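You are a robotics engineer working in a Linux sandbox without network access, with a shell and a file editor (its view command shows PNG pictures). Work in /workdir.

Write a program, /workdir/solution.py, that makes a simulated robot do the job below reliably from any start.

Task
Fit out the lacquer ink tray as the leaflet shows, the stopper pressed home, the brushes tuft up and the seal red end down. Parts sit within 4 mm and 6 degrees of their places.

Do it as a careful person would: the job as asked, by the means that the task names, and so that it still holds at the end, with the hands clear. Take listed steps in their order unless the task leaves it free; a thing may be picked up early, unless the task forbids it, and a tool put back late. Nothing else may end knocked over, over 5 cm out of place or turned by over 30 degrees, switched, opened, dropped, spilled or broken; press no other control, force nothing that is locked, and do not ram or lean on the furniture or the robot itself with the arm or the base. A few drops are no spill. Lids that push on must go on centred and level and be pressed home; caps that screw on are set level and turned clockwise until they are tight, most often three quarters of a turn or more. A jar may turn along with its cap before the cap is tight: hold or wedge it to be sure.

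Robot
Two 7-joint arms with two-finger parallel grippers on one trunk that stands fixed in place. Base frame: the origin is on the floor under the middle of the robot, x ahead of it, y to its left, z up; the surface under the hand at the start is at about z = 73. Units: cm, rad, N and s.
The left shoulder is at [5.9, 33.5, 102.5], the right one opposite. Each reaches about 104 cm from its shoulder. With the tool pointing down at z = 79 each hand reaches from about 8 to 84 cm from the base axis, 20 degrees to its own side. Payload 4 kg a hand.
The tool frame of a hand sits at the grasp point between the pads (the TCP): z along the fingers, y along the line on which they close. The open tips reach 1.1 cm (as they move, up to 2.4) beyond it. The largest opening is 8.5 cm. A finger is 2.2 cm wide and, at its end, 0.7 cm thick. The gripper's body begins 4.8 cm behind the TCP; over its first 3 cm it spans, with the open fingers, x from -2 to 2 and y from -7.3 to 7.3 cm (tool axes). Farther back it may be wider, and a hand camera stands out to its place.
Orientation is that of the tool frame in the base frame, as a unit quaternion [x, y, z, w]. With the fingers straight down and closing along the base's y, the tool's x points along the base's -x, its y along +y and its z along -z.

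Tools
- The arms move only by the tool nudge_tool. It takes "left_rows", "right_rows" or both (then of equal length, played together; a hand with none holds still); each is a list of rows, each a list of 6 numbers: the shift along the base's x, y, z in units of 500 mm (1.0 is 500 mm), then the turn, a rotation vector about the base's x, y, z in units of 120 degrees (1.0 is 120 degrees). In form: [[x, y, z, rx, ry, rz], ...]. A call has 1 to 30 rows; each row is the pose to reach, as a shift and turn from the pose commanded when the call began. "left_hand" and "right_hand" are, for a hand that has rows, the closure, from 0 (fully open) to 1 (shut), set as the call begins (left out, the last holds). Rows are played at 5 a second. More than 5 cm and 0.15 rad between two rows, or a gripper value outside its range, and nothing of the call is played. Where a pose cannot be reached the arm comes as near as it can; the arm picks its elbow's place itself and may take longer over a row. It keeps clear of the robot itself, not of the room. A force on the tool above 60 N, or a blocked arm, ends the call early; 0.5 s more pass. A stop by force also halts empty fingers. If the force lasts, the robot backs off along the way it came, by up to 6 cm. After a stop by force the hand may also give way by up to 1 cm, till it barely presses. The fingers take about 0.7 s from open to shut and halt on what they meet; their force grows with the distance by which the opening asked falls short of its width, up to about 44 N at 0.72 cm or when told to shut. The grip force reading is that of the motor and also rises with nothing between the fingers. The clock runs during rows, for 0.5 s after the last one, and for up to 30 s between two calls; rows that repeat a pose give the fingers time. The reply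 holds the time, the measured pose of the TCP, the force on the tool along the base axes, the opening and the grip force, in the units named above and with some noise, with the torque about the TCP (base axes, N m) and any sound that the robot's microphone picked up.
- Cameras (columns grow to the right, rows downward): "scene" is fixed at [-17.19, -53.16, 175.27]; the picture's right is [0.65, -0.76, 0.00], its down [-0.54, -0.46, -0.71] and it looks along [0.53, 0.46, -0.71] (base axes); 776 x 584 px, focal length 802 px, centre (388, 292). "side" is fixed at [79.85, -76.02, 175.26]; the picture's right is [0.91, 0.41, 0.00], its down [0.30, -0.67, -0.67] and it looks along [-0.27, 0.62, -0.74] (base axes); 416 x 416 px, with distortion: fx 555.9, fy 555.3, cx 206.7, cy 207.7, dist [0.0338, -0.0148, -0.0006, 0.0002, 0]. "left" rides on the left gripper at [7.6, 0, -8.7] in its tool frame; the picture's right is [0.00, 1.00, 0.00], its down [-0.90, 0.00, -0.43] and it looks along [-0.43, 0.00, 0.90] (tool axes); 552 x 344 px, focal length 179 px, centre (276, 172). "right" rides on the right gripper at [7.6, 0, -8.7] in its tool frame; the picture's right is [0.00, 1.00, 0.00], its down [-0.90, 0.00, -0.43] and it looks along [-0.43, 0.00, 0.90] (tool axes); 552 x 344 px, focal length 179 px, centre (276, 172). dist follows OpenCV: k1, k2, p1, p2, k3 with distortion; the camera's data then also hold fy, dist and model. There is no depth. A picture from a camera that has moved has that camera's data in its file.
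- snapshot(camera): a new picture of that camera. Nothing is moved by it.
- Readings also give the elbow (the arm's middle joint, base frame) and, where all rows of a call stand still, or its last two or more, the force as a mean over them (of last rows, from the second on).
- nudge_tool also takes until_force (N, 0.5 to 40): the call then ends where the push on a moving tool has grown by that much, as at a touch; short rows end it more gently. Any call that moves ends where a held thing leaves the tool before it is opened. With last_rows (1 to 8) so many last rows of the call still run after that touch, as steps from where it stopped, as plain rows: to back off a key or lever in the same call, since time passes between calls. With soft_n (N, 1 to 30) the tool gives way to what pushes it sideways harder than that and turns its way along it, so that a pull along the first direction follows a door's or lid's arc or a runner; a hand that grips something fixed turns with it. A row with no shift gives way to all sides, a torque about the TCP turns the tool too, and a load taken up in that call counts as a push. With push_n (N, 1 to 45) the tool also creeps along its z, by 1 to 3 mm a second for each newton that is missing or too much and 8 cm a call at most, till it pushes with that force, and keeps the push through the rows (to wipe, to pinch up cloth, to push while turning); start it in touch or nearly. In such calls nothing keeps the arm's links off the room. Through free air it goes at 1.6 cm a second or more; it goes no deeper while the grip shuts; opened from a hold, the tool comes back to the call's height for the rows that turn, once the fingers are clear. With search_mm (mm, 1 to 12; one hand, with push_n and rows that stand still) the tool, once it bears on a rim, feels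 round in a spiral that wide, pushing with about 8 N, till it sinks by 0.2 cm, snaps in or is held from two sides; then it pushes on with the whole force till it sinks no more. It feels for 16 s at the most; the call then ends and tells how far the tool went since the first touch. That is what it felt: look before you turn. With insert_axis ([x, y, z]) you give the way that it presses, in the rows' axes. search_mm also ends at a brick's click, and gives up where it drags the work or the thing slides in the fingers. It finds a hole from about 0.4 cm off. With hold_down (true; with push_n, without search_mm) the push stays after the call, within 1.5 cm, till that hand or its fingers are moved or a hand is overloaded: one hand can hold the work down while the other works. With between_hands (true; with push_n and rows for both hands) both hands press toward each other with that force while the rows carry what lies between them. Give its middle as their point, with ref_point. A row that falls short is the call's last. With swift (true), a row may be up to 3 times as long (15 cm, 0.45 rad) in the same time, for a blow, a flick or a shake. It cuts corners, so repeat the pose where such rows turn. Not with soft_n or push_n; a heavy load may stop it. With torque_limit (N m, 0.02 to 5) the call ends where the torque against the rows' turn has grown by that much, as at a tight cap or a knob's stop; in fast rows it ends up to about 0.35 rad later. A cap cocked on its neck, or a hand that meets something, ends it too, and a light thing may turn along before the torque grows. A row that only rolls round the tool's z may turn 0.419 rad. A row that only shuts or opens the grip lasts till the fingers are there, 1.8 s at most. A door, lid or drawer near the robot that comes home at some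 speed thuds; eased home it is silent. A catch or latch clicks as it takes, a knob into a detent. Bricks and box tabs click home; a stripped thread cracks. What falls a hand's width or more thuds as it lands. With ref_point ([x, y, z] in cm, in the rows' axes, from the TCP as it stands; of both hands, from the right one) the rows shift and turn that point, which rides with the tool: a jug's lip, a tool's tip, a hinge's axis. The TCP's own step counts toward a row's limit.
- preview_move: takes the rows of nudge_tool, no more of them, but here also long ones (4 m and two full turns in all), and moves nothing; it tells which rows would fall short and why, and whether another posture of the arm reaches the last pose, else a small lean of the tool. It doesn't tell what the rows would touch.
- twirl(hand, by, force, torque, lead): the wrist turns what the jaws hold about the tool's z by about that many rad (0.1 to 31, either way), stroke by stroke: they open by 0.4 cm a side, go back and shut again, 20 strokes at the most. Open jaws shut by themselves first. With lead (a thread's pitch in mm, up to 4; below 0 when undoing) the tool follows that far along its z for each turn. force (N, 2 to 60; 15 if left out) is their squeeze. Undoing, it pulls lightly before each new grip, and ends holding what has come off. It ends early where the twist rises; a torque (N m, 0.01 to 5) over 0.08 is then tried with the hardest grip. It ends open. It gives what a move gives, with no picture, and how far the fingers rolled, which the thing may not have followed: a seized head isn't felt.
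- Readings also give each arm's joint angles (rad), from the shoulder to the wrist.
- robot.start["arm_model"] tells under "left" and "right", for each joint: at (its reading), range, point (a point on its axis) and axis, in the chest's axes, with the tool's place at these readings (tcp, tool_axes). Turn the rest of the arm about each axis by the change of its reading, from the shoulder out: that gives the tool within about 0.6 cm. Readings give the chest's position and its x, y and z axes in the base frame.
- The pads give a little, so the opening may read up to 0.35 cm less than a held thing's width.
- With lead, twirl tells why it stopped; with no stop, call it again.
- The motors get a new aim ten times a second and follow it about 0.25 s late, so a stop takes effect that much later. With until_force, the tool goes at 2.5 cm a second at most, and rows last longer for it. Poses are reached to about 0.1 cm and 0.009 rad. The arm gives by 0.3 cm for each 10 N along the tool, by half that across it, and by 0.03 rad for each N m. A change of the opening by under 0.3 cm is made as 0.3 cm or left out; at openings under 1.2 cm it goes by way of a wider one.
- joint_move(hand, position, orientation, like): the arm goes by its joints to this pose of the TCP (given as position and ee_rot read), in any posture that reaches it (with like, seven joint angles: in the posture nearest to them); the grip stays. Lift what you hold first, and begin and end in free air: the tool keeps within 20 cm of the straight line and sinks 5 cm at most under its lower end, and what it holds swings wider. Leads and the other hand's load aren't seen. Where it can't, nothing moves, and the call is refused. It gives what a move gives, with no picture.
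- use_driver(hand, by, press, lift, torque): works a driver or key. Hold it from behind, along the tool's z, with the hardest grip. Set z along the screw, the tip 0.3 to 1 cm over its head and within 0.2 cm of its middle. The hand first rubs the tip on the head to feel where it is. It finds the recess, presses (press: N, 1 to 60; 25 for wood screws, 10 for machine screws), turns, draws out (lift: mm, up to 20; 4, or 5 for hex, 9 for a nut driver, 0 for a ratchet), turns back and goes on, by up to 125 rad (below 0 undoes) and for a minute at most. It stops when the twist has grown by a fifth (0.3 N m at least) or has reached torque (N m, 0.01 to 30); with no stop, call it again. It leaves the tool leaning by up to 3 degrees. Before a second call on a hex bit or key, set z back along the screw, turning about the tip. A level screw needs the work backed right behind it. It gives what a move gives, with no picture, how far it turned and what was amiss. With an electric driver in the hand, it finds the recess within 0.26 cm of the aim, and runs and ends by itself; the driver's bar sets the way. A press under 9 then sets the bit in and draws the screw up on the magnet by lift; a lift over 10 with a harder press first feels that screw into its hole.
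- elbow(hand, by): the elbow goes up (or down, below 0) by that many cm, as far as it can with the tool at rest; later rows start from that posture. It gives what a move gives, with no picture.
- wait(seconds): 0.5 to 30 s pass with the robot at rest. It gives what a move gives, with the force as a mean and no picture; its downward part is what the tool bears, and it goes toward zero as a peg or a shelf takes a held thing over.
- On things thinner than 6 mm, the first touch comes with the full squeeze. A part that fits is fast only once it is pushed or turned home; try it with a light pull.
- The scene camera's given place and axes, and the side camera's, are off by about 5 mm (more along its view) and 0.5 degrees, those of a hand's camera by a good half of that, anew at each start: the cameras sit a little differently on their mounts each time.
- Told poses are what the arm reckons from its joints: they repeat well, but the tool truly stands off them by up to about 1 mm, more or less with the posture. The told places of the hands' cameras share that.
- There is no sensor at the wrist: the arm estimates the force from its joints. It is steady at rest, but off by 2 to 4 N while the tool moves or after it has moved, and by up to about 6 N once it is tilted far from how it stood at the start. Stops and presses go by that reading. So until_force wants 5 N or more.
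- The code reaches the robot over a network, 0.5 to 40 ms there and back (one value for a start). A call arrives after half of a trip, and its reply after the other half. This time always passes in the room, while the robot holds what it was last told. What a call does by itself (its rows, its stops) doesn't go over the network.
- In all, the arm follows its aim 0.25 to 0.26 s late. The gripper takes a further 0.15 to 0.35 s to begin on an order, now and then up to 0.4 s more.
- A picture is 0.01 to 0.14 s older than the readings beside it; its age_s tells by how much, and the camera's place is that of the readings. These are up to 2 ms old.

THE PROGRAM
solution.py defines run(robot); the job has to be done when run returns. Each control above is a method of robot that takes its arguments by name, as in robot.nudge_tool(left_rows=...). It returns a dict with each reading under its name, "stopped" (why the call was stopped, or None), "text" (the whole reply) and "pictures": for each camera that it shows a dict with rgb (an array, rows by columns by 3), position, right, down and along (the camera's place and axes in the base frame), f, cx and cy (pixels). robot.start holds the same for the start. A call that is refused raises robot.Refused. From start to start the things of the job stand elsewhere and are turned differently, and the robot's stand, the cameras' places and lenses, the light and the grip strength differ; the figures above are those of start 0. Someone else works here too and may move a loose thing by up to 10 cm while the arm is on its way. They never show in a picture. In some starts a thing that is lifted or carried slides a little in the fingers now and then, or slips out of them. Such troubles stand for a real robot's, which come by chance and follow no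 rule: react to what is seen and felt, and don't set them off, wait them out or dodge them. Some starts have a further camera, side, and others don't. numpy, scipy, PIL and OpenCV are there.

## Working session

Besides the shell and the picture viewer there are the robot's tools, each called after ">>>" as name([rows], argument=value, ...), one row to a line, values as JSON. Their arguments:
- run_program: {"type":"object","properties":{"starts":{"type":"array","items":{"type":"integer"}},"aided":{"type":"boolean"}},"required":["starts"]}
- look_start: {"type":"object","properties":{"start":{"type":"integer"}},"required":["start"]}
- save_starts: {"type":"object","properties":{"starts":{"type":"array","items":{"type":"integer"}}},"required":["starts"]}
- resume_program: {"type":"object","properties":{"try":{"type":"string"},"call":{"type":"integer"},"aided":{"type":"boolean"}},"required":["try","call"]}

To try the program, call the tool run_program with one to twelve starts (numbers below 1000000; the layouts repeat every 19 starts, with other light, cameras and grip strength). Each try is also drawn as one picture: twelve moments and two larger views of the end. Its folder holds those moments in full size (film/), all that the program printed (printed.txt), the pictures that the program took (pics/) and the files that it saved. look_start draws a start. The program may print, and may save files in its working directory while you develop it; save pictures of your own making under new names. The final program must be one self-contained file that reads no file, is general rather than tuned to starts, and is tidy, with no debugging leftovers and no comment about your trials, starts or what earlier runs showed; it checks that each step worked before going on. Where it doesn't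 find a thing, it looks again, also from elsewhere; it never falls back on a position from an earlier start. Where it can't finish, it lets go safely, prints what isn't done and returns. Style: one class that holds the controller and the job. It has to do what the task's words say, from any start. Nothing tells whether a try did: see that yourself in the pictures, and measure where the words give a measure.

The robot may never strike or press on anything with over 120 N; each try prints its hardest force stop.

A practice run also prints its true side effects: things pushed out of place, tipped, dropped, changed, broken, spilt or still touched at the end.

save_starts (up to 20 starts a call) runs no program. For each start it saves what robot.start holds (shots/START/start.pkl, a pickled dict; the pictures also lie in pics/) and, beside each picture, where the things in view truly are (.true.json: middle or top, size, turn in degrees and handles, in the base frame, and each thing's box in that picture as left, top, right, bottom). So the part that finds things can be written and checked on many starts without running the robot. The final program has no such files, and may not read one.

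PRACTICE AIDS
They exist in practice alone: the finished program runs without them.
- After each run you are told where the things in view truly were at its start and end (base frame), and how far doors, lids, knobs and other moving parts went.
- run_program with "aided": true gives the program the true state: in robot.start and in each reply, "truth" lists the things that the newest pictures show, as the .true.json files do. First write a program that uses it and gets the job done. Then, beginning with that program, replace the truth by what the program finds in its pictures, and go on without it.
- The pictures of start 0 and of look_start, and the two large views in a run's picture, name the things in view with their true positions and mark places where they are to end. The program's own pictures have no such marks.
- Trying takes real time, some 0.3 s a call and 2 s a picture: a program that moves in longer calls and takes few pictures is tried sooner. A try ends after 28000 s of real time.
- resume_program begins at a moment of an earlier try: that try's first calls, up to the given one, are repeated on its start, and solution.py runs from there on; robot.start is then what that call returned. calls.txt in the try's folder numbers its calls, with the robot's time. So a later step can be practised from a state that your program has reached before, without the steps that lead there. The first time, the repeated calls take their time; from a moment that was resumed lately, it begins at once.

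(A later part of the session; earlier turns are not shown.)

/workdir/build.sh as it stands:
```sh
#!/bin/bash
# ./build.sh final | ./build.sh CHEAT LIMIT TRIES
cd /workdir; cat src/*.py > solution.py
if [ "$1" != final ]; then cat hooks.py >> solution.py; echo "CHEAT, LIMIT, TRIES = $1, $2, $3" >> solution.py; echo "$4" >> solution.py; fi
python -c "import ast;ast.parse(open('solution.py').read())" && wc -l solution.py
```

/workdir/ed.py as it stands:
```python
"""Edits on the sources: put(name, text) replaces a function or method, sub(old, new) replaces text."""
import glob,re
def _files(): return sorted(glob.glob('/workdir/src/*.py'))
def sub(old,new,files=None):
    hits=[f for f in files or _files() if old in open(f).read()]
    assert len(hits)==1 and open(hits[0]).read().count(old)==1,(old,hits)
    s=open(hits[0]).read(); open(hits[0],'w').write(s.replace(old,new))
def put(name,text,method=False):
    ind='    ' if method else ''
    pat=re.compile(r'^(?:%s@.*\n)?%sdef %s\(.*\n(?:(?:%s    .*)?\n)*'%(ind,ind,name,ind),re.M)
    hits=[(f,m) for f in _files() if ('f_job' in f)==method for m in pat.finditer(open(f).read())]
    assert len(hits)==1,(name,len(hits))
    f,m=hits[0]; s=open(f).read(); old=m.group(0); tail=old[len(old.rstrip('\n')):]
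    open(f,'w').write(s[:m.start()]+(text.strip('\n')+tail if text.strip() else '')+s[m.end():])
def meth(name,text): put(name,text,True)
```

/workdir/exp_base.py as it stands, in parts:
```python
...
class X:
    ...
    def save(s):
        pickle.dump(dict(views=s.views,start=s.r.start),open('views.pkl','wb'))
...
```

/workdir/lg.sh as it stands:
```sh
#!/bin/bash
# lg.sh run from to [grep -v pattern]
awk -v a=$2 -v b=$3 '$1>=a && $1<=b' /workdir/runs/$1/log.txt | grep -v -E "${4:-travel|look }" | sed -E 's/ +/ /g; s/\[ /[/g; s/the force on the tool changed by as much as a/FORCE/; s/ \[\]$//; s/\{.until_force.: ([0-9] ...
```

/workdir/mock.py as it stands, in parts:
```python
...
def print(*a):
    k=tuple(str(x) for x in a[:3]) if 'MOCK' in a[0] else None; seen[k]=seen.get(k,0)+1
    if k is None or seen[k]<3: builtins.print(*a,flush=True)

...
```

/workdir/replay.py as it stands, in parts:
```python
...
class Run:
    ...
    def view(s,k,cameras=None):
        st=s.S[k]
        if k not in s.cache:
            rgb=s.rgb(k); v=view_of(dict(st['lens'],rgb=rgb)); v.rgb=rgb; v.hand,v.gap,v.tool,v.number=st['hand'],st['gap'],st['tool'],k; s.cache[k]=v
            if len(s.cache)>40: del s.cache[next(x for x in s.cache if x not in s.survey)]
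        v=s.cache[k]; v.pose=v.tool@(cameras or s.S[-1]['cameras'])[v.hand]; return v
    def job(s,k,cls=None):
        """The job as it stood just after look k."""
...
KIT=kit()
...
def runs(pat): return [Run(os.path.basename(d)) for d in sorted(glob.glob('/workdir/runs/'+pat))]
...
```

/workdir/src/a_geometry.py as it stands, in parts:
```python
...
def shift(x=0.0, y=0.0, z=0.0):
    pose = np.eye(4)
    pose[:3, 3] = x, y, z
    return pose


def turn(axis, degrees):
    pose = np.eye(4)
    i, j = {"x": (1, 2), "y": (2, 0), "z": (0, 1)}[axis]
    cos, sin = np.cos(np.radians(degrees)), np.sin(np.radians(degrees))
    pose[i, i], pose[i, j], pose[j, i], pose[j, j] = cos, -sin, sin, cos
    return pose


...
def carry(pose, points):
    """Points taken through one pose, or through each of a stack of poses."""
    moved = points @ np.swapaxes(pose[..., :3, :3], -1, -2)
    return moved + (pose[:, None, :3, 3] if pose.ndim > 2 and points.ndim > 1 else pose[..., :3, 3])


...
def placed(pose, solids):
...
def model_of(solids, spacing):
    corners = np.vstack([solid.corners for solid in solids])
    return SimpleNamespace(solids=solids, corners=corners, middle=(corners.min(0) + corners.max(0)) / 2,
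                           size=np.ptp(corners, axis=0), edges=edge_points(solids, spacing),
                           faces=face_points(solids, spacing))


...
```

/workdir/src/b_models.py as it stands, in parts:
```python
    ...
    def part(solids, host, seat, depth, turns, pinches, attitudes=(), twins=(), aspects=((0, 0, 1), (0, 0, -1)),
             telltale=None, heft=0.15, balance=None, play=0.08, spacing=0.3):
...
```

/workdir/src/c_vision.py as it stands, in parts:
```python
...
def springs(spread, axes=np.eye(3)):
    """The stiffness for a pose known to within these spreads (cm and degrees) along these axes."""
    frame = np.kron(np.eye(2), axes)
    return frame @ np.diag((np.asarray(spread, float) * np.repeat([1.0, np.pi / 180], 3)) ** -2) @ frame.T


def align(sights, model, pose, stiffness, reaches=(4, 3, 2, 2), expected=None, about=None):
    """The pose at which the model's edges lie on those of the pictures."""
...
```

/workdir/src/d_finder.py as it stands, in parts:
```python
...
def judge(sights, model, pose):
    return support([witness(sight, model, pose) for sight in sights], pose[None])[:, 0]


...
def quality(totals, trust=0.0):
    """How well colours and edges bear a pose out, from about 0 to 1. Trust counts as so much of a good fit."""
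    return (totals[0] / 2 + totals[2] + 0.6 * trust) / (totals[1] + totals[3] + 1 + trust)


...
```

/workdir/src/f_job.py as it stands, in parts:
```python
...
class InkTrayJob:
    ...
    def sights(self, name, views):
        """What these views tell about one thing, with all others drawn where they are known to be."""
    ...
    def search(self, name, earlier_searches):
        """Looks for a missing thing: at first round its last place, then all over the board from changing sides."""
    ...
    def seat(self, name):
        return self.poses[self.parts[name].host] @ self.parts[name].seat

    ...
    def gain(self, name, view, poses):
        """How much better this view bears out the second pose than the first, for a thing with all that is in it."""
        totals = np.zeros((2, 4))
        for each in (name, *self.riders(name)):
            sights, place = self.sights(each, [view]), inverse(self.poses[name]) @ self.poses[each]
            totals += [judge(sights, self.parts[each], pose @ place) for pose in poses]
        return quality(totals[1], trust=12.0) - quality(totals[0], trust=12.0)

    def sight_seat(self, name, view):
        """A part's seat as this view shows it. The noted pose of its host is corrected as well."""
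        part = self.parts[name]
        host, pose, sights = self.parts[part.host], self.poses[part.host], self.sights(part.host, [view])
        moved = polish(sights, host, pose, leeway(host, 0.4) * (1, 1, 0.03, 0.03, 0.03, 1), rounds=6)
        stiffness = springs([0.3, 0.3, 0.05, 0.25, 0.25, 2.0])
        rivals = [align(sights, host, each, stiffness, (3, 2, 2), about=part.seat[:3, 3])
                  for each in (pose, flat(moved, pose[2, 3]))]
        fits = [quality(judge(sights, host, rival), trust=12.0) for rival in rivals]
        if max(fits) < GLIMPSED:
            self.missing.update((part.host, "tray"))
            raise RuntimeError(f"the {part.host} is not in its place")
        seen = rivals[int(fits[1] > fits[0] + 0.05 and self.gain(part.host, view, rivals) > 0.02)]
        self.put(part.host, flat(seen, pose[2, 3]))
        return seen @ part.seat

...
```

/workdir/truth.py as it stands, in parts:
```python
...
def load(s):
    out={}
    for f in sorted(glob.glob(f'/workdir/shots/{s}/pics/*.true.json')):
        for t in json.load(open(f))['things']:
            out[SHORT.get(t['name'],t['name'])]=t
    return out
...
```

```bash
cd /workdir && cat src/c_vision.py; cat > t_seaterr.py <<'E'
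import glob,re,numpy as np,collections
N=0; J=[]; R=collections.defaultdict(list)
for f in sorted(glob.glob('/workdir/runs/0[23]*/log.txt')):
    if int(f.split('/')[-2][:3])<24: continue
    cur=''; prev={}
    for l in open(f):
        m=re.search(r'=== attempt (.*)',l)
        if m: cur=m.group(1)
        m=re.search(r'^\s*(\d+)\s+seat \[([^\]]*)\] \[([^\]]*)\] \[([^\]]*)\] err \[([^\]]*)\]',l)
        if m:
            q,d,e=[np.array(m.group(k).split(),float) for k in (2,3,5)]; N+=1
            host={'lid':'pot','stopper':'dropper','ink stick':'rest','seal':'stand'}.get(cur,'stand' if 'brush' in cur else 'tray')
            if np.hypot(*e[:2])>0.24: R[f.split('/')[-2],host].append(round(float(np.hypot(*e[:2])),2))
            if len(q)==4: J.append((f.split('/')[-2][-3:],m.group(1),cur,q.tolist(),d[:2].tolist(),e[:2].tolist()))
print(N)
for k,v in R.items(): print(k,len(v),max(v))
for j in J: print(*j)
E
python t_seaterr.py
```

```text
# ------------------------------------------------------------------------------------- seeing

DARK, EDGE_NOISE, EDGE_CONTRAST = 0.12, 0.06, 0.07
SEEN, GLIMPSED, CLEAR = 0.35, 0.25, 3.0
PIXEL_STEP = np.float32(1 / 8192)


def packed(values):
    """Values between -4 and 4 in whole steps, which take less room."""
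    return np.int16(np.rint(values / PIXEL_STEP))


def view_of(picture):
    """A picture with its camera, its colours and the strength of its edges in each direction."""
    pose = shift(*picture["position"])
    pose[:3, :3] = Rotation.from_matrix(np.array([picture[key] for key in ("right", "down", "along")]).T).as_matrix()
    image = cv2.GaussianBlur(np.float32(picture["rgb"]) / 255, (0, 0), 0.6)
    colours = cv2.transform(np.log(cv2.GaussianBlur(image, (0, 0), 0.6) + 0.04),
                            np.array([[1 / 3, 1 / 3, 1 / 3], [1, -1, 0], [0, 1, -1]]))
    x, y = (cv2.Sobel(np.log(image + DARK), -1, k, 1 - k) / 8 for k in (1, 0))
    tensor = np.dstack([(x * x).sum(2), (y * y).sum(2), (x * y).sum(2)])
    return SimpleNamespace(pose=pose, focal=picture["f"], centre=np.array([picture["cx"], picture["cy"]]) - 0.5,
                           shape=image.shape[:2], image=packed(image), colours=packed(colours), tensor=packed(tensor),
                           light=None, best=None, layers={})


def project(view, points, pose=np.eye(4)):
    """The pixels of these points, and their depths."""
    local = carry(np.float32(inverse(view.pose) @ pose), np.float32(points))
    depth = np.maximum(local[..., 2], 0.05)
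    return view.centre + view.focal * local[..., :2] / depth[..., None], depth


def render(view, solids):
    """The pixels that these solids would fill at half the view's resolution, with their depths and materials."""
    size = np.array(view.shape[::-1]) // 2
    depth, material = np.full(size[::-1], 999.0, np.float32), np.zeros(size[::-1], np.uint8)
    for solid in solids:
        pixels, depths = project(view, solid.corners)
        low = np.clip(np.floor(pixels.min(0) / 2), 0, size).astype(int)
        high = np.clip(np.ceil(pixels.max(0) / 2) + 1, 0, size).astype(int)
        if depths.max() < 0.1 or (high <= low).any():
            continue
        window = np.s_[low[1]:high[1], low[0]:high[0]]
        rows, columns = 2 * np.mgrid[window] + 0.5
        rays = np.stack([columns - view.centre[0], rows - view.centre[1], np.full(rows.shape, view.focal)], -1)
        reach = strike(solid, view.pose[:3, 3], rays.reshape(-1, 3) @ view.pose[:3, :3].T / view.focal)[0]
        nearer = reach.reshape(rows.shape) < depth[window]
        depth[window][nearer] = reach[nearer.ravel()]
        material[window][nearer] = MATERIALS.index(solid.material)
    filled = depth < 999.0
    return np.int32(np.flatnonzero(filled)), depth[filled], material[filled]


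def composed(view, layers):
    """The depth and the material that these rendered layers together show at each pixel."""
    shape = np.array(view.shape) // 2
    depth, material = np.full(shape.prod(), 999.0, np.float32), np.zeros(shape.prod(), np.uint8)
    for pixels, depths, materials in layers:
        nearer = depths < depth[pixels]
        depth[pixels[nearer]], material[pixels[nearer]] = depths[nearer], materials[nearer]
    return depth.reshape(shape), material.reshape(shape)


def sample(image, pixels, blend=cv2.INTER_LINEAR):
    """The picture's values between its pixels."""
    flat = pixels.reshape(-1, pixels.shape[-2], 2).astype(np.float32)
    values = cv2.remap(image, flat, None, blend, borderMode=cv2.BORDER_REPLICATE)
    return values.reshape(pixels.shape[:-1] + image.shape[2:]) * (PIXEL_STEP if image.dtype == np.int16 else 1)


def outline(model, pose, eye):
    """Which of the model's edge points show from this place as a border, a fold or a change of colour."""
    eye, points = carry(inverse(pose), eye), model.edges.points
    if not model.solids:
        return np.ones(len(points), bool)
    rays = points - eye
    distance = np.linalg.norm(rays, axis=1)
    across = unit(np.cross(rays, model.edges.along))
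    rays = unit(np.vstack([rays, rays + 0.012 * across, rays - 0.012 * across]))
    reach, normal, material = np.full(len(rays), 1e3), np.zeros_like(rays), np.zeros(len(rays), int)
    for solid in model.solids:
        met, face = strike(solid, eye, rays)
        nearer = met < reach
        reach[nearer], normal[nearer] = met[nearer], solid.normals[face[nearer]]
        material[nearer] = MATERIALS.index(solid.material)
    reach, normal, material = (np.split(values, 3) for values in (reach, normal, material))
    border = (np.maximum(*reach[1:]) > distance + 0.4) & (abs(reach[1] - reach[2]) > 0.4)
    fold = ((normal[1] * normal[2]).sum(1) < 0.8) & (reach[1] < 1e3)
    return (reach[0] > distance - 0.05) & (border | fold | (material[1] != material[2]))


def unhidden(cover, pixels, depths):
    """Whether the points lie in the picture and before all else that it shows."""
    return depths < sample(cover, pixels / 2 - 0.25, cv2.INTER_NEAREST)


def edge_terms(sight, model, pose, reach):
    """Looks across each edge of the model for the edge in the picture.

    Returns rows of: the edge point, how its pixel moves with it, the way to the edge found and its weight.
    """
    view = sight.view
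    shown = outline(model, pose, view.pose[:3, 3])
    points, along = carry(pose, model.edges.points[shown]), model.edges.along[shown] @ pose[:3, :3].T
    pixels, depths = project(view, points)
    free = unhidden(sight.cover, pixels, depths)
    if not free.any():
        return np.zeros((0, 8))
    points, pixels, depths = points[free], pixels[free], depths[free]
    run = (project(view, points + 0.01 * along[free])[0] - pixels) * 100 * model.edges.length[shown][free, None]
    tangent = unit(run)
    normal = tangent[:, ::-1] * (1, -1)
    offsets = np.arange(-reach - 1, reach + 1.1, 0.5)
    lines = pixels[:, None] + offsets[:, None] * normal[:, None]
    profile = sum(sample(view.image, lines + side * tangent[:, None]) for side in (-1, 0, 1)) / 3
    slope = np.linalg.norm(profile[:, 2:] - profile[:, :-2], axis=2)
    before, here, after = slope[:, :-2], slope[:, 1:-1], slope[:, 2:]
    contrast = here / (profile[:, 2:-2].mean(2) + DARK) * (here >= before) * (here > after)
    pick = np.arange(len(points)), (np.sqrt(contrast) * np.exp(-(offsets[2:-2] / reach) ** 2)).argmax(1)
    way = offsets[2:-2][pick[1]] + 0.25 * (after - before)[pick] / np.maximum((2 * here - before - after)[pick], 1e-6)
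    weight = contrast[pick] ** 2 / (contrast[pick] ** 2 + EDGE_NOISE ** 2)
    weight = weight * np.minimum(np.linalg.norm(run, axis=1) / 3, 1.0)
    lean = ((pixels - view.centre) * normal).sum(1, keepdims=True) / view.focal
    gradient = np.c_[normal, -lean] @ view.pose[:3, :3].T * (view.focal / depths[:, None])
    return np.c_[points, gradient, np.clip(way, -reach, reach), weight]


def robust_step(matrix, offsets, weights, stiffness, strain, scale):
    """The step that explains the offsets, outliers aside, against springs to the expected pose."""
    step = np.zeros(matrix.shape[1])
    for _ in range(4):
        weight = weights / (1 + ((offsets - matrix @ step) / scale) ** 2) ** 2
        information = matrix.T @ (matrix * weight[:, None]) + stiffness
        step = np.linalg.solve(information, matrix.T @ (weight * offsets) - stiffness @ strain)
    return step


def springs(spread, axes=np.eye(3)):
    """The stiffness for a pose known to within these spreads (cm and degrees) along these axes."""
    frame = np.kron(np.eye(2), axes)
    return frame @ np.diag((np.asarray(spread, float) * np.repeat([1.0, np.pi / 180], 3)) ** -2) @ frame.T


def align(sights, model, pose, stiffness, reaches=(4, 3, 2, 2), expected=None, about=None):
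    """The pose at which the model's edges lie on those of the pictures."""
    expected = pose if expected is None else expected
    middle = shift(*(model.middle if about is None else about))
    for reach in reaches:
        terms = np.vstack([edge_terms(sight, model, pose, reach) for sight in sights])
        centre = (pose @ middle)[:3, 3]
        strain = difference(expected @ middle, pose @ middle)
        levers = np.c_[terms[:, 3:6], np.cross(terms[:, :3] - centre, terms[:, 3:6])]
        pose = stepped(pose, robust_step(levers, terms[:, 6], terms[:, 7], stiffness, strain, reach / 2), centre)
    return pose
1870
('030_start132', 'dropper') 7 0.38
('030_start132', 'pot') 1 0.25
('032_start139', 'dropper') 4 1.95
('035_start151', 'tray') 22 0.39
('035_start156', 'pot') 1 0.26
110 761 stand [0.52, 0.69, 0.69, 0.71] [-0.02, -0.03] [0.06, 0.09]
111 1184 ink stick [0.69, 0.75, 0.67, 0.54] [-0.05, -0.12] [-0.03, 0.05]
111 1188 bamboo brush [0.64, 0.82, 0.58, 0.37] [0.05, -0.31] [0.06, 0.01]
115 1294 lid [0.46, 0.55, 0.75, 0.48] [-0.12, -0.21] [0.01, -0.14]
116 687 lid [0.42, 0.57, 0.54, 0.74] [0.1, -0.08] [0.0, -0.07]
117 759 lid [0.49, 0.62, 0.66, 0.66] [0.02, -0.04] [0.12, 0.01]
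118 485 stand [0.45, 0.6, 0.65, 0.7] [-0.04, -0.01] [0.1, -0.03]
120 702 inkstone [0.53, 0.59, 0.63, 0.68] [0.06, 0.05] [0.05, 0.03]
120 707 lid [0.46, 0.54, 0.71, 0.65] [-0.22, -0.09] [-0.1, -0.03]
122 928 lid [0.32, 0.49, 0.41, 0.53] [-0.05, 0.05] [0.09, 0.16]
122 1141 ink stick [0.6, 0.69, 0.55, 0.46] [0.08, -0.08] [-0.04, -0.07]
124 548 stand [0.58, 0.64, 0.64, 0.69] [-0.05, -0.01] [0.13, 0.01]
132 343 lid [0.47, 0.53, 0.53, 0.47] [0.13, 0.08] [0.18, 0.06]
132 459 stopper [0.65, 0.76, 0.76, 0.65] [0.05, 0.28] [0.03, -0.03]
133 795 lid [0.56, 0.62, 0.77, 0.64] [-0.14, -0.01] [0.02, -0.09]
134 706 lid [0.52, 0.58, 0.45, 0.74] [0.07, 0.02] [0.08, -0.09]
135 884 lid [0.38, 0.44, 0.69, 0.76] [-0.18, 0.03] [-0.03, -0.14]
135 918 ink stick [0.61, 0.75, 0.72, 0.53] [-0.05, 0.18] [-0.04, -0.02]
139 417 stopper [0.53, 0.77, 0.77, 0.53] [-0.16, -0.27] [-0.04, -0.06]
139 479 stopper [0.32, 0.63, 0.63, 0.32] [-1.8, -0.52] [-1.86, -0.6]
139 482 stopper [0.48, 0.64, 0.64, 0.48] [-0.57, -0.28] [-1.14, -0.49]
139 486 stopper [0.46, 0.58, 0.58, 0.46] [-0.5, -0.39] [-1.55, -0.68]
139 498 stopper [0.09, 0.57, 0.57, 0.09] [3.5, 1.12] [0.01, -0.01]
151 305 inkstone [0.66, 0.72, 0.71, 0.66] [0.35, -0.02] [0.38, -0.04]
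151 457 pot [0.65, 0.74, 0.7, 0.68] [-0.03, 0.0] [0.33, 0.0]
151 480 dropper [0.45, 0.66, 0.68, 0.68] [-0.01, 0.08] [0.32, 0.08]
151 507 dropper [0.36, 0.58, 0.58, 0.48] [-0.38, 0.06] [-0.06, 0.13]
151 746 ink stick [0.7, 0.8, 0.8, 0.7] [0.39, -0.01] [0.01, 0.02]
151 990 inkstone [0.55, 0.65, 0.69, 0.68] [0.09, -0.09] [0.08, 0.03]
154 447 stand [0.57, 0.63, 0.57, 0.64] [-0.04, -0.06] [-0.04, 0.01]
154 681 ink stick [0.67, 0.74, 0.7, 0.64] [-0.12, 0.03] [-0.1, 0.11]
156 756 lid [0.51, 0.58, 0.5, 0.78] [-0.06, -0.09] [0.08, 0.14]
```

```bash
cd /workdir && cat py; nproc; free -m | head -2; grep -n "def model_of" -A28 src/a_geometry.py; grep -n "def polish" -A22 src/d_finder.py; grep -n "def leeway" -A8 src/d_finder.py
cat > t_alias.py <<'E'
from replay import *
import sys
tray=KIT['tray']
def comp(names): return SimpleNamespace(**{**vars(tray),**vars(model_of(tray.solids+[s for n in names for s in placed(KIT[n].seat,KIT[n].solids)],0.7))})
CACHE={}; out=[]
for r in runs(sys.argv[1]):
    if r.blind: continue
    ks=[k for k,st in enumerate(r.S) if st['name'] in('inkstone','rest','pot','dropper','stand') and st['tag'] in('insert','move') and 'long divider' in st['done']]
    for k in ks[::2]:
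        st=r.S[k]; j=r.job(k); v=r.view(k); t=st['truth']['tray']; P=st['poses']['tray']
        if np.hypot(*(carry(P,tray.middle)-t['centre'])[:2])>0.2:
            d=np.array(t['centre'])-carry(P,tray.middle); d[2]=0; P=shift(*d)@P; j.poses['tray']=P
            for n in('short divider','long divider'): j.poses[n]=P@KIT[n].seat
        row=[]
        for names in((),('short divider','long divider')):
            m=CACHE.setdefault(names,None) or comp(names); CACHE[names]=m; res=[]
            for off in((0,0),(.35,0),(-.35,0),(0,.35),(0,-.35)):
                jj=r.job(k); jj.poses=dict(j.poses); jj.parts=dict(KIT,tray=m)
                for n in names: del jj.poses[n]; jj.done.discard(n)
                if not res: s=jj.sights('tray',[v])
                p=align(s,m,shift(*off,0)@P,springs([.3,.3,.05,.25,.25,2.]),(3,2,2),about=KIT[st['name']].seat[:3,3])
                e=((p-P)@KIT[st['name']].seat)[:2,3]
                res.append((quality(judge(s,m,p),trust=12.),np.hypot(*e),*(((p@KIT[st['name']].seat)[:2,3]-(shift(*t['centre'])@turn('z',t['yaw'])@KIT[st['name']].seat)[:2,3]))))
            row.append(res)
        out.append(row)
np.save('/tmp/alias_%s.npy'%sys.argv[2],np.array(out))
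E
(./py t_alias.py '035_start15[1-4]' a & ./py t_alias.py '030_start13[2-5]' b & wait) 2>&1 | tail -5
cat > t_alias2.py <<'E'
import numpy as np,glob
A=np.vstack([np.load(f) for f in glob.glob('/tmp/alias_*.npy')]); print(A.shape)
for m in range(A.shape[1]):
    a=A[:,m]; stuck=a[:,1:,1]>0.22; d=(a[:,:1,0]-a[:,1:,0])[stuck]
    print('model',m,'q',a[:,0,0].mean().round(2),'err',a[:,0,2:].mean(0).round(3),a[:,0,2:].std(0).round(3),'max',np.hypot(*a[:,0,2:].T).max().round(2),'stuck %.2f'%stuck.mean(),'true-alias pct',np.percentile(d,[0,1,5,25,50,75]).round(2))
E
python t_alias2.py
```

```text
#!/bin/bash
cd /workdir; PYTHONPATH=/workdir:$PYTHONPATH exec python "$@"
2
               total        used        free      shared  buff/cache   available
Mem:            3984         317        3601          13         299        3667
190:def model_of(solids, spacing):
191-    corners = np.vstack([solid.corners for solid in solids])
192-    return SimpleNamespace(solids=solids, corners=corners, middle=(corners.min(0) + corners.max(0)) / 2,
193-                           size=np.ptp(corners, axis=0), edges=edge_points(solids, spacing),
194-                           faces=face_points(solids, spacing))
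195-
196-
197-def wire_model(lines, count=10):
198-    """A model that has nothing but edges: these lines from one point to another, and their mirror images in y."""
199-    starts, ends = np.split(np.repeat(np.vstack([lines, np.array(lines) * ((1, -1, 1) * 2)]), count, 0), 2, axis=1)
200-    shares = (np.arange(len(starts))[:, None] % count + 0.5) / count
201-    return SimpleNamespace(solids=[], edges=SimpleNamespace(
202-        points=starts + shares * (ends - starts), along=unit(ends - starts),
203-        length=np.linalg.norm(ends - starts, axis=1) / count))
204-
205-
206-# A relief is a map of the greatest height of the solids over each cell of the working area, in whole steps.
207-CELL, HEIGHT_STEP = 0.1, np.float32(0.005)
208-RELIEF_ORIGIN, RELIEF_SHAPE = np.float32([10.0, -70.0]), np.int32([1000, 1400])
209-
210-
211-def plain(height):
212-    """The relief of level ground."""
213-    return np.full(RELIEF_SHAPE, round(height / HEIGHT_STEP), np.int16)
214-
215-
216-def relief_of(solids, onto=None):
217-    relief = plain(0.0) if onto is None else onto.copy()
218-    for solid in solids:
255:def polish(sights, model, pose, spread, floors=None, level=False, rounds=9):
256-    """Climbs to the pose that suits the pictures best, by ever narrower random trials; if level, without tilting."""
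257-    random, root, middle = np.random.default_rng(0), np.diag(spread), shift(*model.middle)
258-    for count in range(rounds):
259-        if count % 3 == 0:
260-            witnesses = [witness(sight, model, pose) for sight in sights]
261-        steps = random.standard_normal((90, 6)) @ root.T
262-        steps[0] = 0
263-        if level:
264-            steps[:, 3:] = np.outer(steps[:, 3:] @ pose[2, :3], pose[2, :3])
265-        trials = pose @ middle @ rigid(steps) @ inverse(middle)
266-        if floors is not None:
267-            trials = rested(model, trials, floors)
268-            steps[:, :3] = (inverse(pose @ middle) @ trials @ middle)[:, :3, 3]
269-        elite = steps[np.argsort(-merit(support(witnesses, trials)))[:14]]
270-        root = np.linalg.cholesky(0.7 * elite.T @ elite / len(elite) + 0.12 * root @ root.T)
271-        pose = pose @ middle @ rigid(elite.mean(0)) @ inverse(middle)
272-    return pose
273-
274-
275-def settle(sights, model, pose, reach, floors):
276-    """Fits a pose that is known to within the reach, level on its support unless the pictures speak against that."""
277-    free = polish(sights, model, pose, leeway(model, reach), floors)
249:def leeway(model, distance):
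250-    """The shifts and turns (rad) that each move the model by about this distance."""
251-    arms = np.hypot(np.roll(model.size, 1), np.roll(model.size, 2)) / 2
252-    return np.r_[[distance] * 3, np.minimum(1.3 * distance / arms, 0.5 * distance)]
253-
254-
255-def polish(sights, model, pose, spread, floors=None, level=False, rounds=9):
256-    """Climbs to the pose that suits the pictures best, by ever narrower random trials; if level, without tilting."""
257-    random, root, middle = np.random.default_rng(0), np.diag(spread), shift(*model.middle)
(71, 2, 5, 4)
model 0 q 0.67 err [0.015 0.032] [0.05  0.044] max 0.14 stuck 0.91 true-alias pct [-0.03 -0.02 -0.01  0.07  0.17  0.24]
model 1 q 0.66 err [0.017 0.035] [0.049 0.045] max 0.14 stuck 0.92 true-alias pct [-0.04 -0.01  0.03  0.13  0.19  0.25]
```

```bash
cd /workdir && python - <<'E'
from ed import *
sub('''        seen = rivals[int(fits[1] > fits[0] + 0.05 and self.gain(part.host, view, rivals) > 0.02)]
''','''        doubt = 0.08 if part.host == "tray" else 0.02
        seen = rivals[int(fits[1] > fits[0] + 0.05 and self.gain(part.host, view, rivals) > doubt)]
''')
E
W=170 ./lg.sh 035_start153 120 160 "travel|look|nudge" | cut -c1-135;  W=170 ./lg.sh 035_start153 375 442 "travel|look|trim|nudge" | cut -c1-135
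```

```text
 123 trim 0.14 1 0 1 -8 5 -1 8
 126 held 0.59 30.7 [-0.4, -0.1, -2.2]
 131 load [] [0.02 -0.02 0. ] [-0.01 -0.01 -0.03] err [-0.04 0.08 -0.04] yaw 0.1 tilt 0.3/0
 131 seat [0.77 0.77] [0.01 0.04 0.01] [-0.1 -0.02 0.07] err [0.01 0.04 -0.03] yaw -0.0 tilt 0.0/0
 132 trim 0.16 1 -2 1 0 4 1 -1
 132 load [] [0.02 -0.02 0. ] [-0.01 0.18 0.01] err [0.05 0.03 -0.09] yaw -0.0 tilt 0.4/0
 132 seat [0.76 0.76] [-0.02 -0.01 -0.01] [-0.12 0.01 -0.07] err [-0.01 0.03 -0.03] yaw -0.1 tilt 0.0/0
 134 trim 0.06 1 -1 2 -1 -10 1 -1
 135 sunk to [0. -0.04 0.64]
 136 load [] [0.04 -0.02 -0. ] [-0.01 0.49 0.01] err [0.03 -0.03 0.01] yaw -0.0 tilt 0.1/0
 136 seat [0.76 0.76] [0.01 -0.02 0.01] [-0.1 0.06 0.05] err [-0. 0.01 -0.03] yaw -0.0 tilt 0.0/0
 139 trim 0.06 4 0 5 -1 -2 3 0
 141 sunk to [0.05 -0.01 0.63]
 142 load [] [0.03 -0.02 -0. ] [-0.01 0.76 0.03] err [-0.02 0.02 -0.1 ] yaw -0.0 tilt 0.4/0
 142 seat [0.73 0.73] [0.02 0.03 -0. ] [-0.03 0.03 -0.06] err [0.02 0.04 -0.03] yaw -0.1 tilt 0.0/0
 144 trim 0.06 3 3 -2 1 2 -5 -1
 146 sunk to [-0.1 -0.1 0.8]
 147 load [] [0.02 -0.02 0. ] [-0.01 -0.28 -0.03] err [-0.04 0.03 -0.06] yaw 0.0 tilt 1.2/2
 147 seat [0.74 0.74] [-0.05 -0.03 0.01] [-0.02 0.16 -0.07] err [0.06 0. -0.03] yaw -0.2 tilt 0.0/0
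 149 trim 0.06 2 -1 -1 9 4 -1 -3
 150 sunk to [0.12 0.05 1.22]
 151 load [] [0.02 -0.02 0. ] [-0.01 0.01 -0.04] err [-0.01 0.05 -0.09] yaw -0.3 tilt 0.7/0
 151 seat [0.76 0.76] [-0.02 0.01 -0.01] [-0.03 0.02 0.18] err [0.05 0.01 -0.03] yaw 0.0 tilt 0.0/0
 153 trim 0.06 2 -4 1 0 -2 0 -2
 155 sunk to [0.01 0.05 -0.08]
 158 !! probes long divider 5
 158 seat [0.76 0.76] [-0.01 0.03 0.02] [-0.09 0.1 -0.18] err [0.03 0.03 -0.03] yaw -0.2 tilt 0.0/0
 158 seated long divider True [0.82 0.77] misfit 0.10 err [0.04 -0.03 0.02] yaw -0.3 tilt 0.1/0
 158 === attempt long divider
 380 held 1.33 32.0 [1.8, -1.8, -1.5]
 385 load [] [-0.31 -0.01 0.35] [0.02 1.44 -0. ] err [0.23 0.28 -0.06] yaw 0.0 tilt 1.1/1
 385 !! slid stopper [-0.31 -0.01 0.35] 1.4
 385 seat [0.68 0.67] [0.02 0.05 0.03] [0.08 -0.05 0.67] err [0.02 0.06 0.03] yaw -0.2 tilt 0.0/0
 387 load [] [-0.07 0.02 0.2 ] [-0.04 6.02 0.02] err [0.27 0.46 -0.21] yaw 0.0 tilt 5.2/2
 387 !! slid stopper [-0.07 0.02 0.2 ] 6.0
 387 seat [0.67 0.67] [-0.01 -0.06 0.01] [0.06 -0.05 0.6 ] err [0.01 0. 0.03] yaw 0.4 tilt 0.0/0
 390 sunk to [-0.01 -0.01 0.71]
 391 load [] [-0.06 -0.01 -0.04] [0.01 -1.9 0. ] err [0.24 0.47 -0.15] yaw 0.0 tilt 0.1/6
 391 seat [0.64 0.64] [-0.04 0.01 0.01] [0.03 -0.05 0.51] err [-0.03 0.01 0.03] yaw 0.9 tilt 0.0/0
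 394 sunk to [-0.02 -0.08 0.71]
 396 load [] [-0.07 -0.01 -0.04] [0.01 -2.02 0. ] err [0.26 0.41 -0.17] yaw 0.0 tilt 0.3/7
 396 seat [0.66 0.66] [0.01 -0.02 0.01] [0.03 -0.05 0.44] err [-0.01 -0. 0.03] yaw 1.4 tilt 0.0/0
 399 sunk to [0.06 0.09 0.68]
 400 load [] [-0.01 -0.01 -0. ] [0.01 -7.27 0.01] err [0.29 0.55 -0.13] yaw 0.0 tilt 5.2/6
 400 !! slid stopper [-0.01 -0.01 -0. ] -7.3
 400 seat [0.63 0.63] [-0. 0.01 0.01] [0.03 -0.07 0.12] err [-0.01 0.01 0.03] yaw 1.5 tilt 0.0/0
 403 sunk to [0.01 -0.14 0.68]
 404 load [] [-0.02 0.02 -0.01] [-0.07 2.49 0.02] err [0.23 0.53 -0.16] yaw 0.0 tilt 1.8/1
 404 !! slid stopper [-0.02 0.02 -0.01] 2.5
 404 seat [0.68 0.68] [0.01 -0. 0.02] [0.04 -0.07 0.04] err [0. 0.01 0.03] yaw 1.5 tilt 0.0/0
 409 sunk to [0.03 0.01 0.66]
 410 load [] [-0.01 0.02 -0.01] [-0.08 -1.61 0.04] err [0.3 0.51 -0.13] yaw 0.0 tilt 1.7/3
 410 !! slid stopper [-0.01 0.02 -0.01] -1.6
 410 seat [0.65 0.65] [0.02 0.02 0.02] [0.06 -0.06 -0.01] err [0.03 0.03 0.03] yaw 1.5 tilt 0.0/0
 413 sunk to [-0.08 0.04 0.67]
 414 load [] [-0.04 0.03 -0.02] [-0.09 2.34 0.03] err [0.29 0.51 -0.19] yaw 0.0 tilt 1.8/1
 414 !! slid stopper [-0.04 0.03 -0.02] 2.3
 414 seat [0.66 0.66] [0.01 -0.02 0.02] [0.06 -0.05 -0.09] err [-0.06 0.01 0.03] yaw 1.4 tilt 0.0/0
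 418 sunk to [0.08 0.18 0.67]
 419 load [] [-0.02 0.02 -0.01] [-0.08 -1.79 0.04] err [0.28 0.5 -0.11] yaw 0.0 tilt 2.1/2
 419 !! slid stopper [-0.02 0.02 -0.01] -1.8
 419 seat [0.65 0.65] [0.04 0.03 0.03] [0.04 -0.07 0.09] err [-0.01 0.04 0.03] yaw 1.5 tilt 0.0/0
 423 sunk to [-0.07 -0.27 0.69]
 424 load [] [-0.04 0.03 -0.02] [-0.08 2.31 0.03] err [0.25 0.51 -0.21] yaw 0.0 tilt 1.4/1
 424 !! slid stopper [-0.04 0.03 -0.02] 2.3
 424 seat [0.67 0.67] [-0.02 -0.05 0.03] [0.04 -0.08 -0.01] err [-0.03 -0.01 0.03] yaw 1.5 tilt 0.0/0
 428 sunk to [0.18 0.21 0.66]
 429 load [] [-0.02 0.02 -0.01] [-0.07 -2.26 0.03] err [0.3 0.54 -0.15] yaw 0.0 tilt 2.2/1
 429 !! slid stopper [-0.02 0.02 -0.01] -2.3
 429 seat [0.65 0.66] [0.01 0. 0.02] [0.06 -0.06 -0.25] err [-0.01 -0.01 0.03] yaw 0.3 tilt 0.0/0
 431 sunk to [-0.11 -0.26 0.65]
 432 load [] [-0.02 0.01 -0.01] [-0.04 0.66 0.02] err [0.31 0.53 -0.21] yaw 0.0 tilt 0.7/1
 432 seat [0.65 0.66] [-0.01 0.03 0.02] [0.07 -0.05 -0.06] err [-0.02 0.02 0.03] yaw 0.2 tilt 0.0/0
 438 sunk to [0.22 0.38 -0.02]
 440 !! probes stopper 11
 440 seat [0.65 0.64] [-0.08 -0.13 0.02] [0.1 -0.08 -0.05] err [0.01 0.1 0.03] yaw 1.1 tilt 0.0/0
 440 seated stopper True [0.52 0.52] misfit 0.12 err [0.04 0.07 -0.1 ] yaw 0.0 tilt 0.1/0
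```

```bash
cd /workdir && awk 'length>120' src/*.py; ./build.sh False 2200 8; rm -rf runs/01[0-6]_*/pics runs/00*/pics; df -h /workdir | tail -1
```

```text
2273 solution.py
/dev/vda        252G  3.5G   78G   5% /
```

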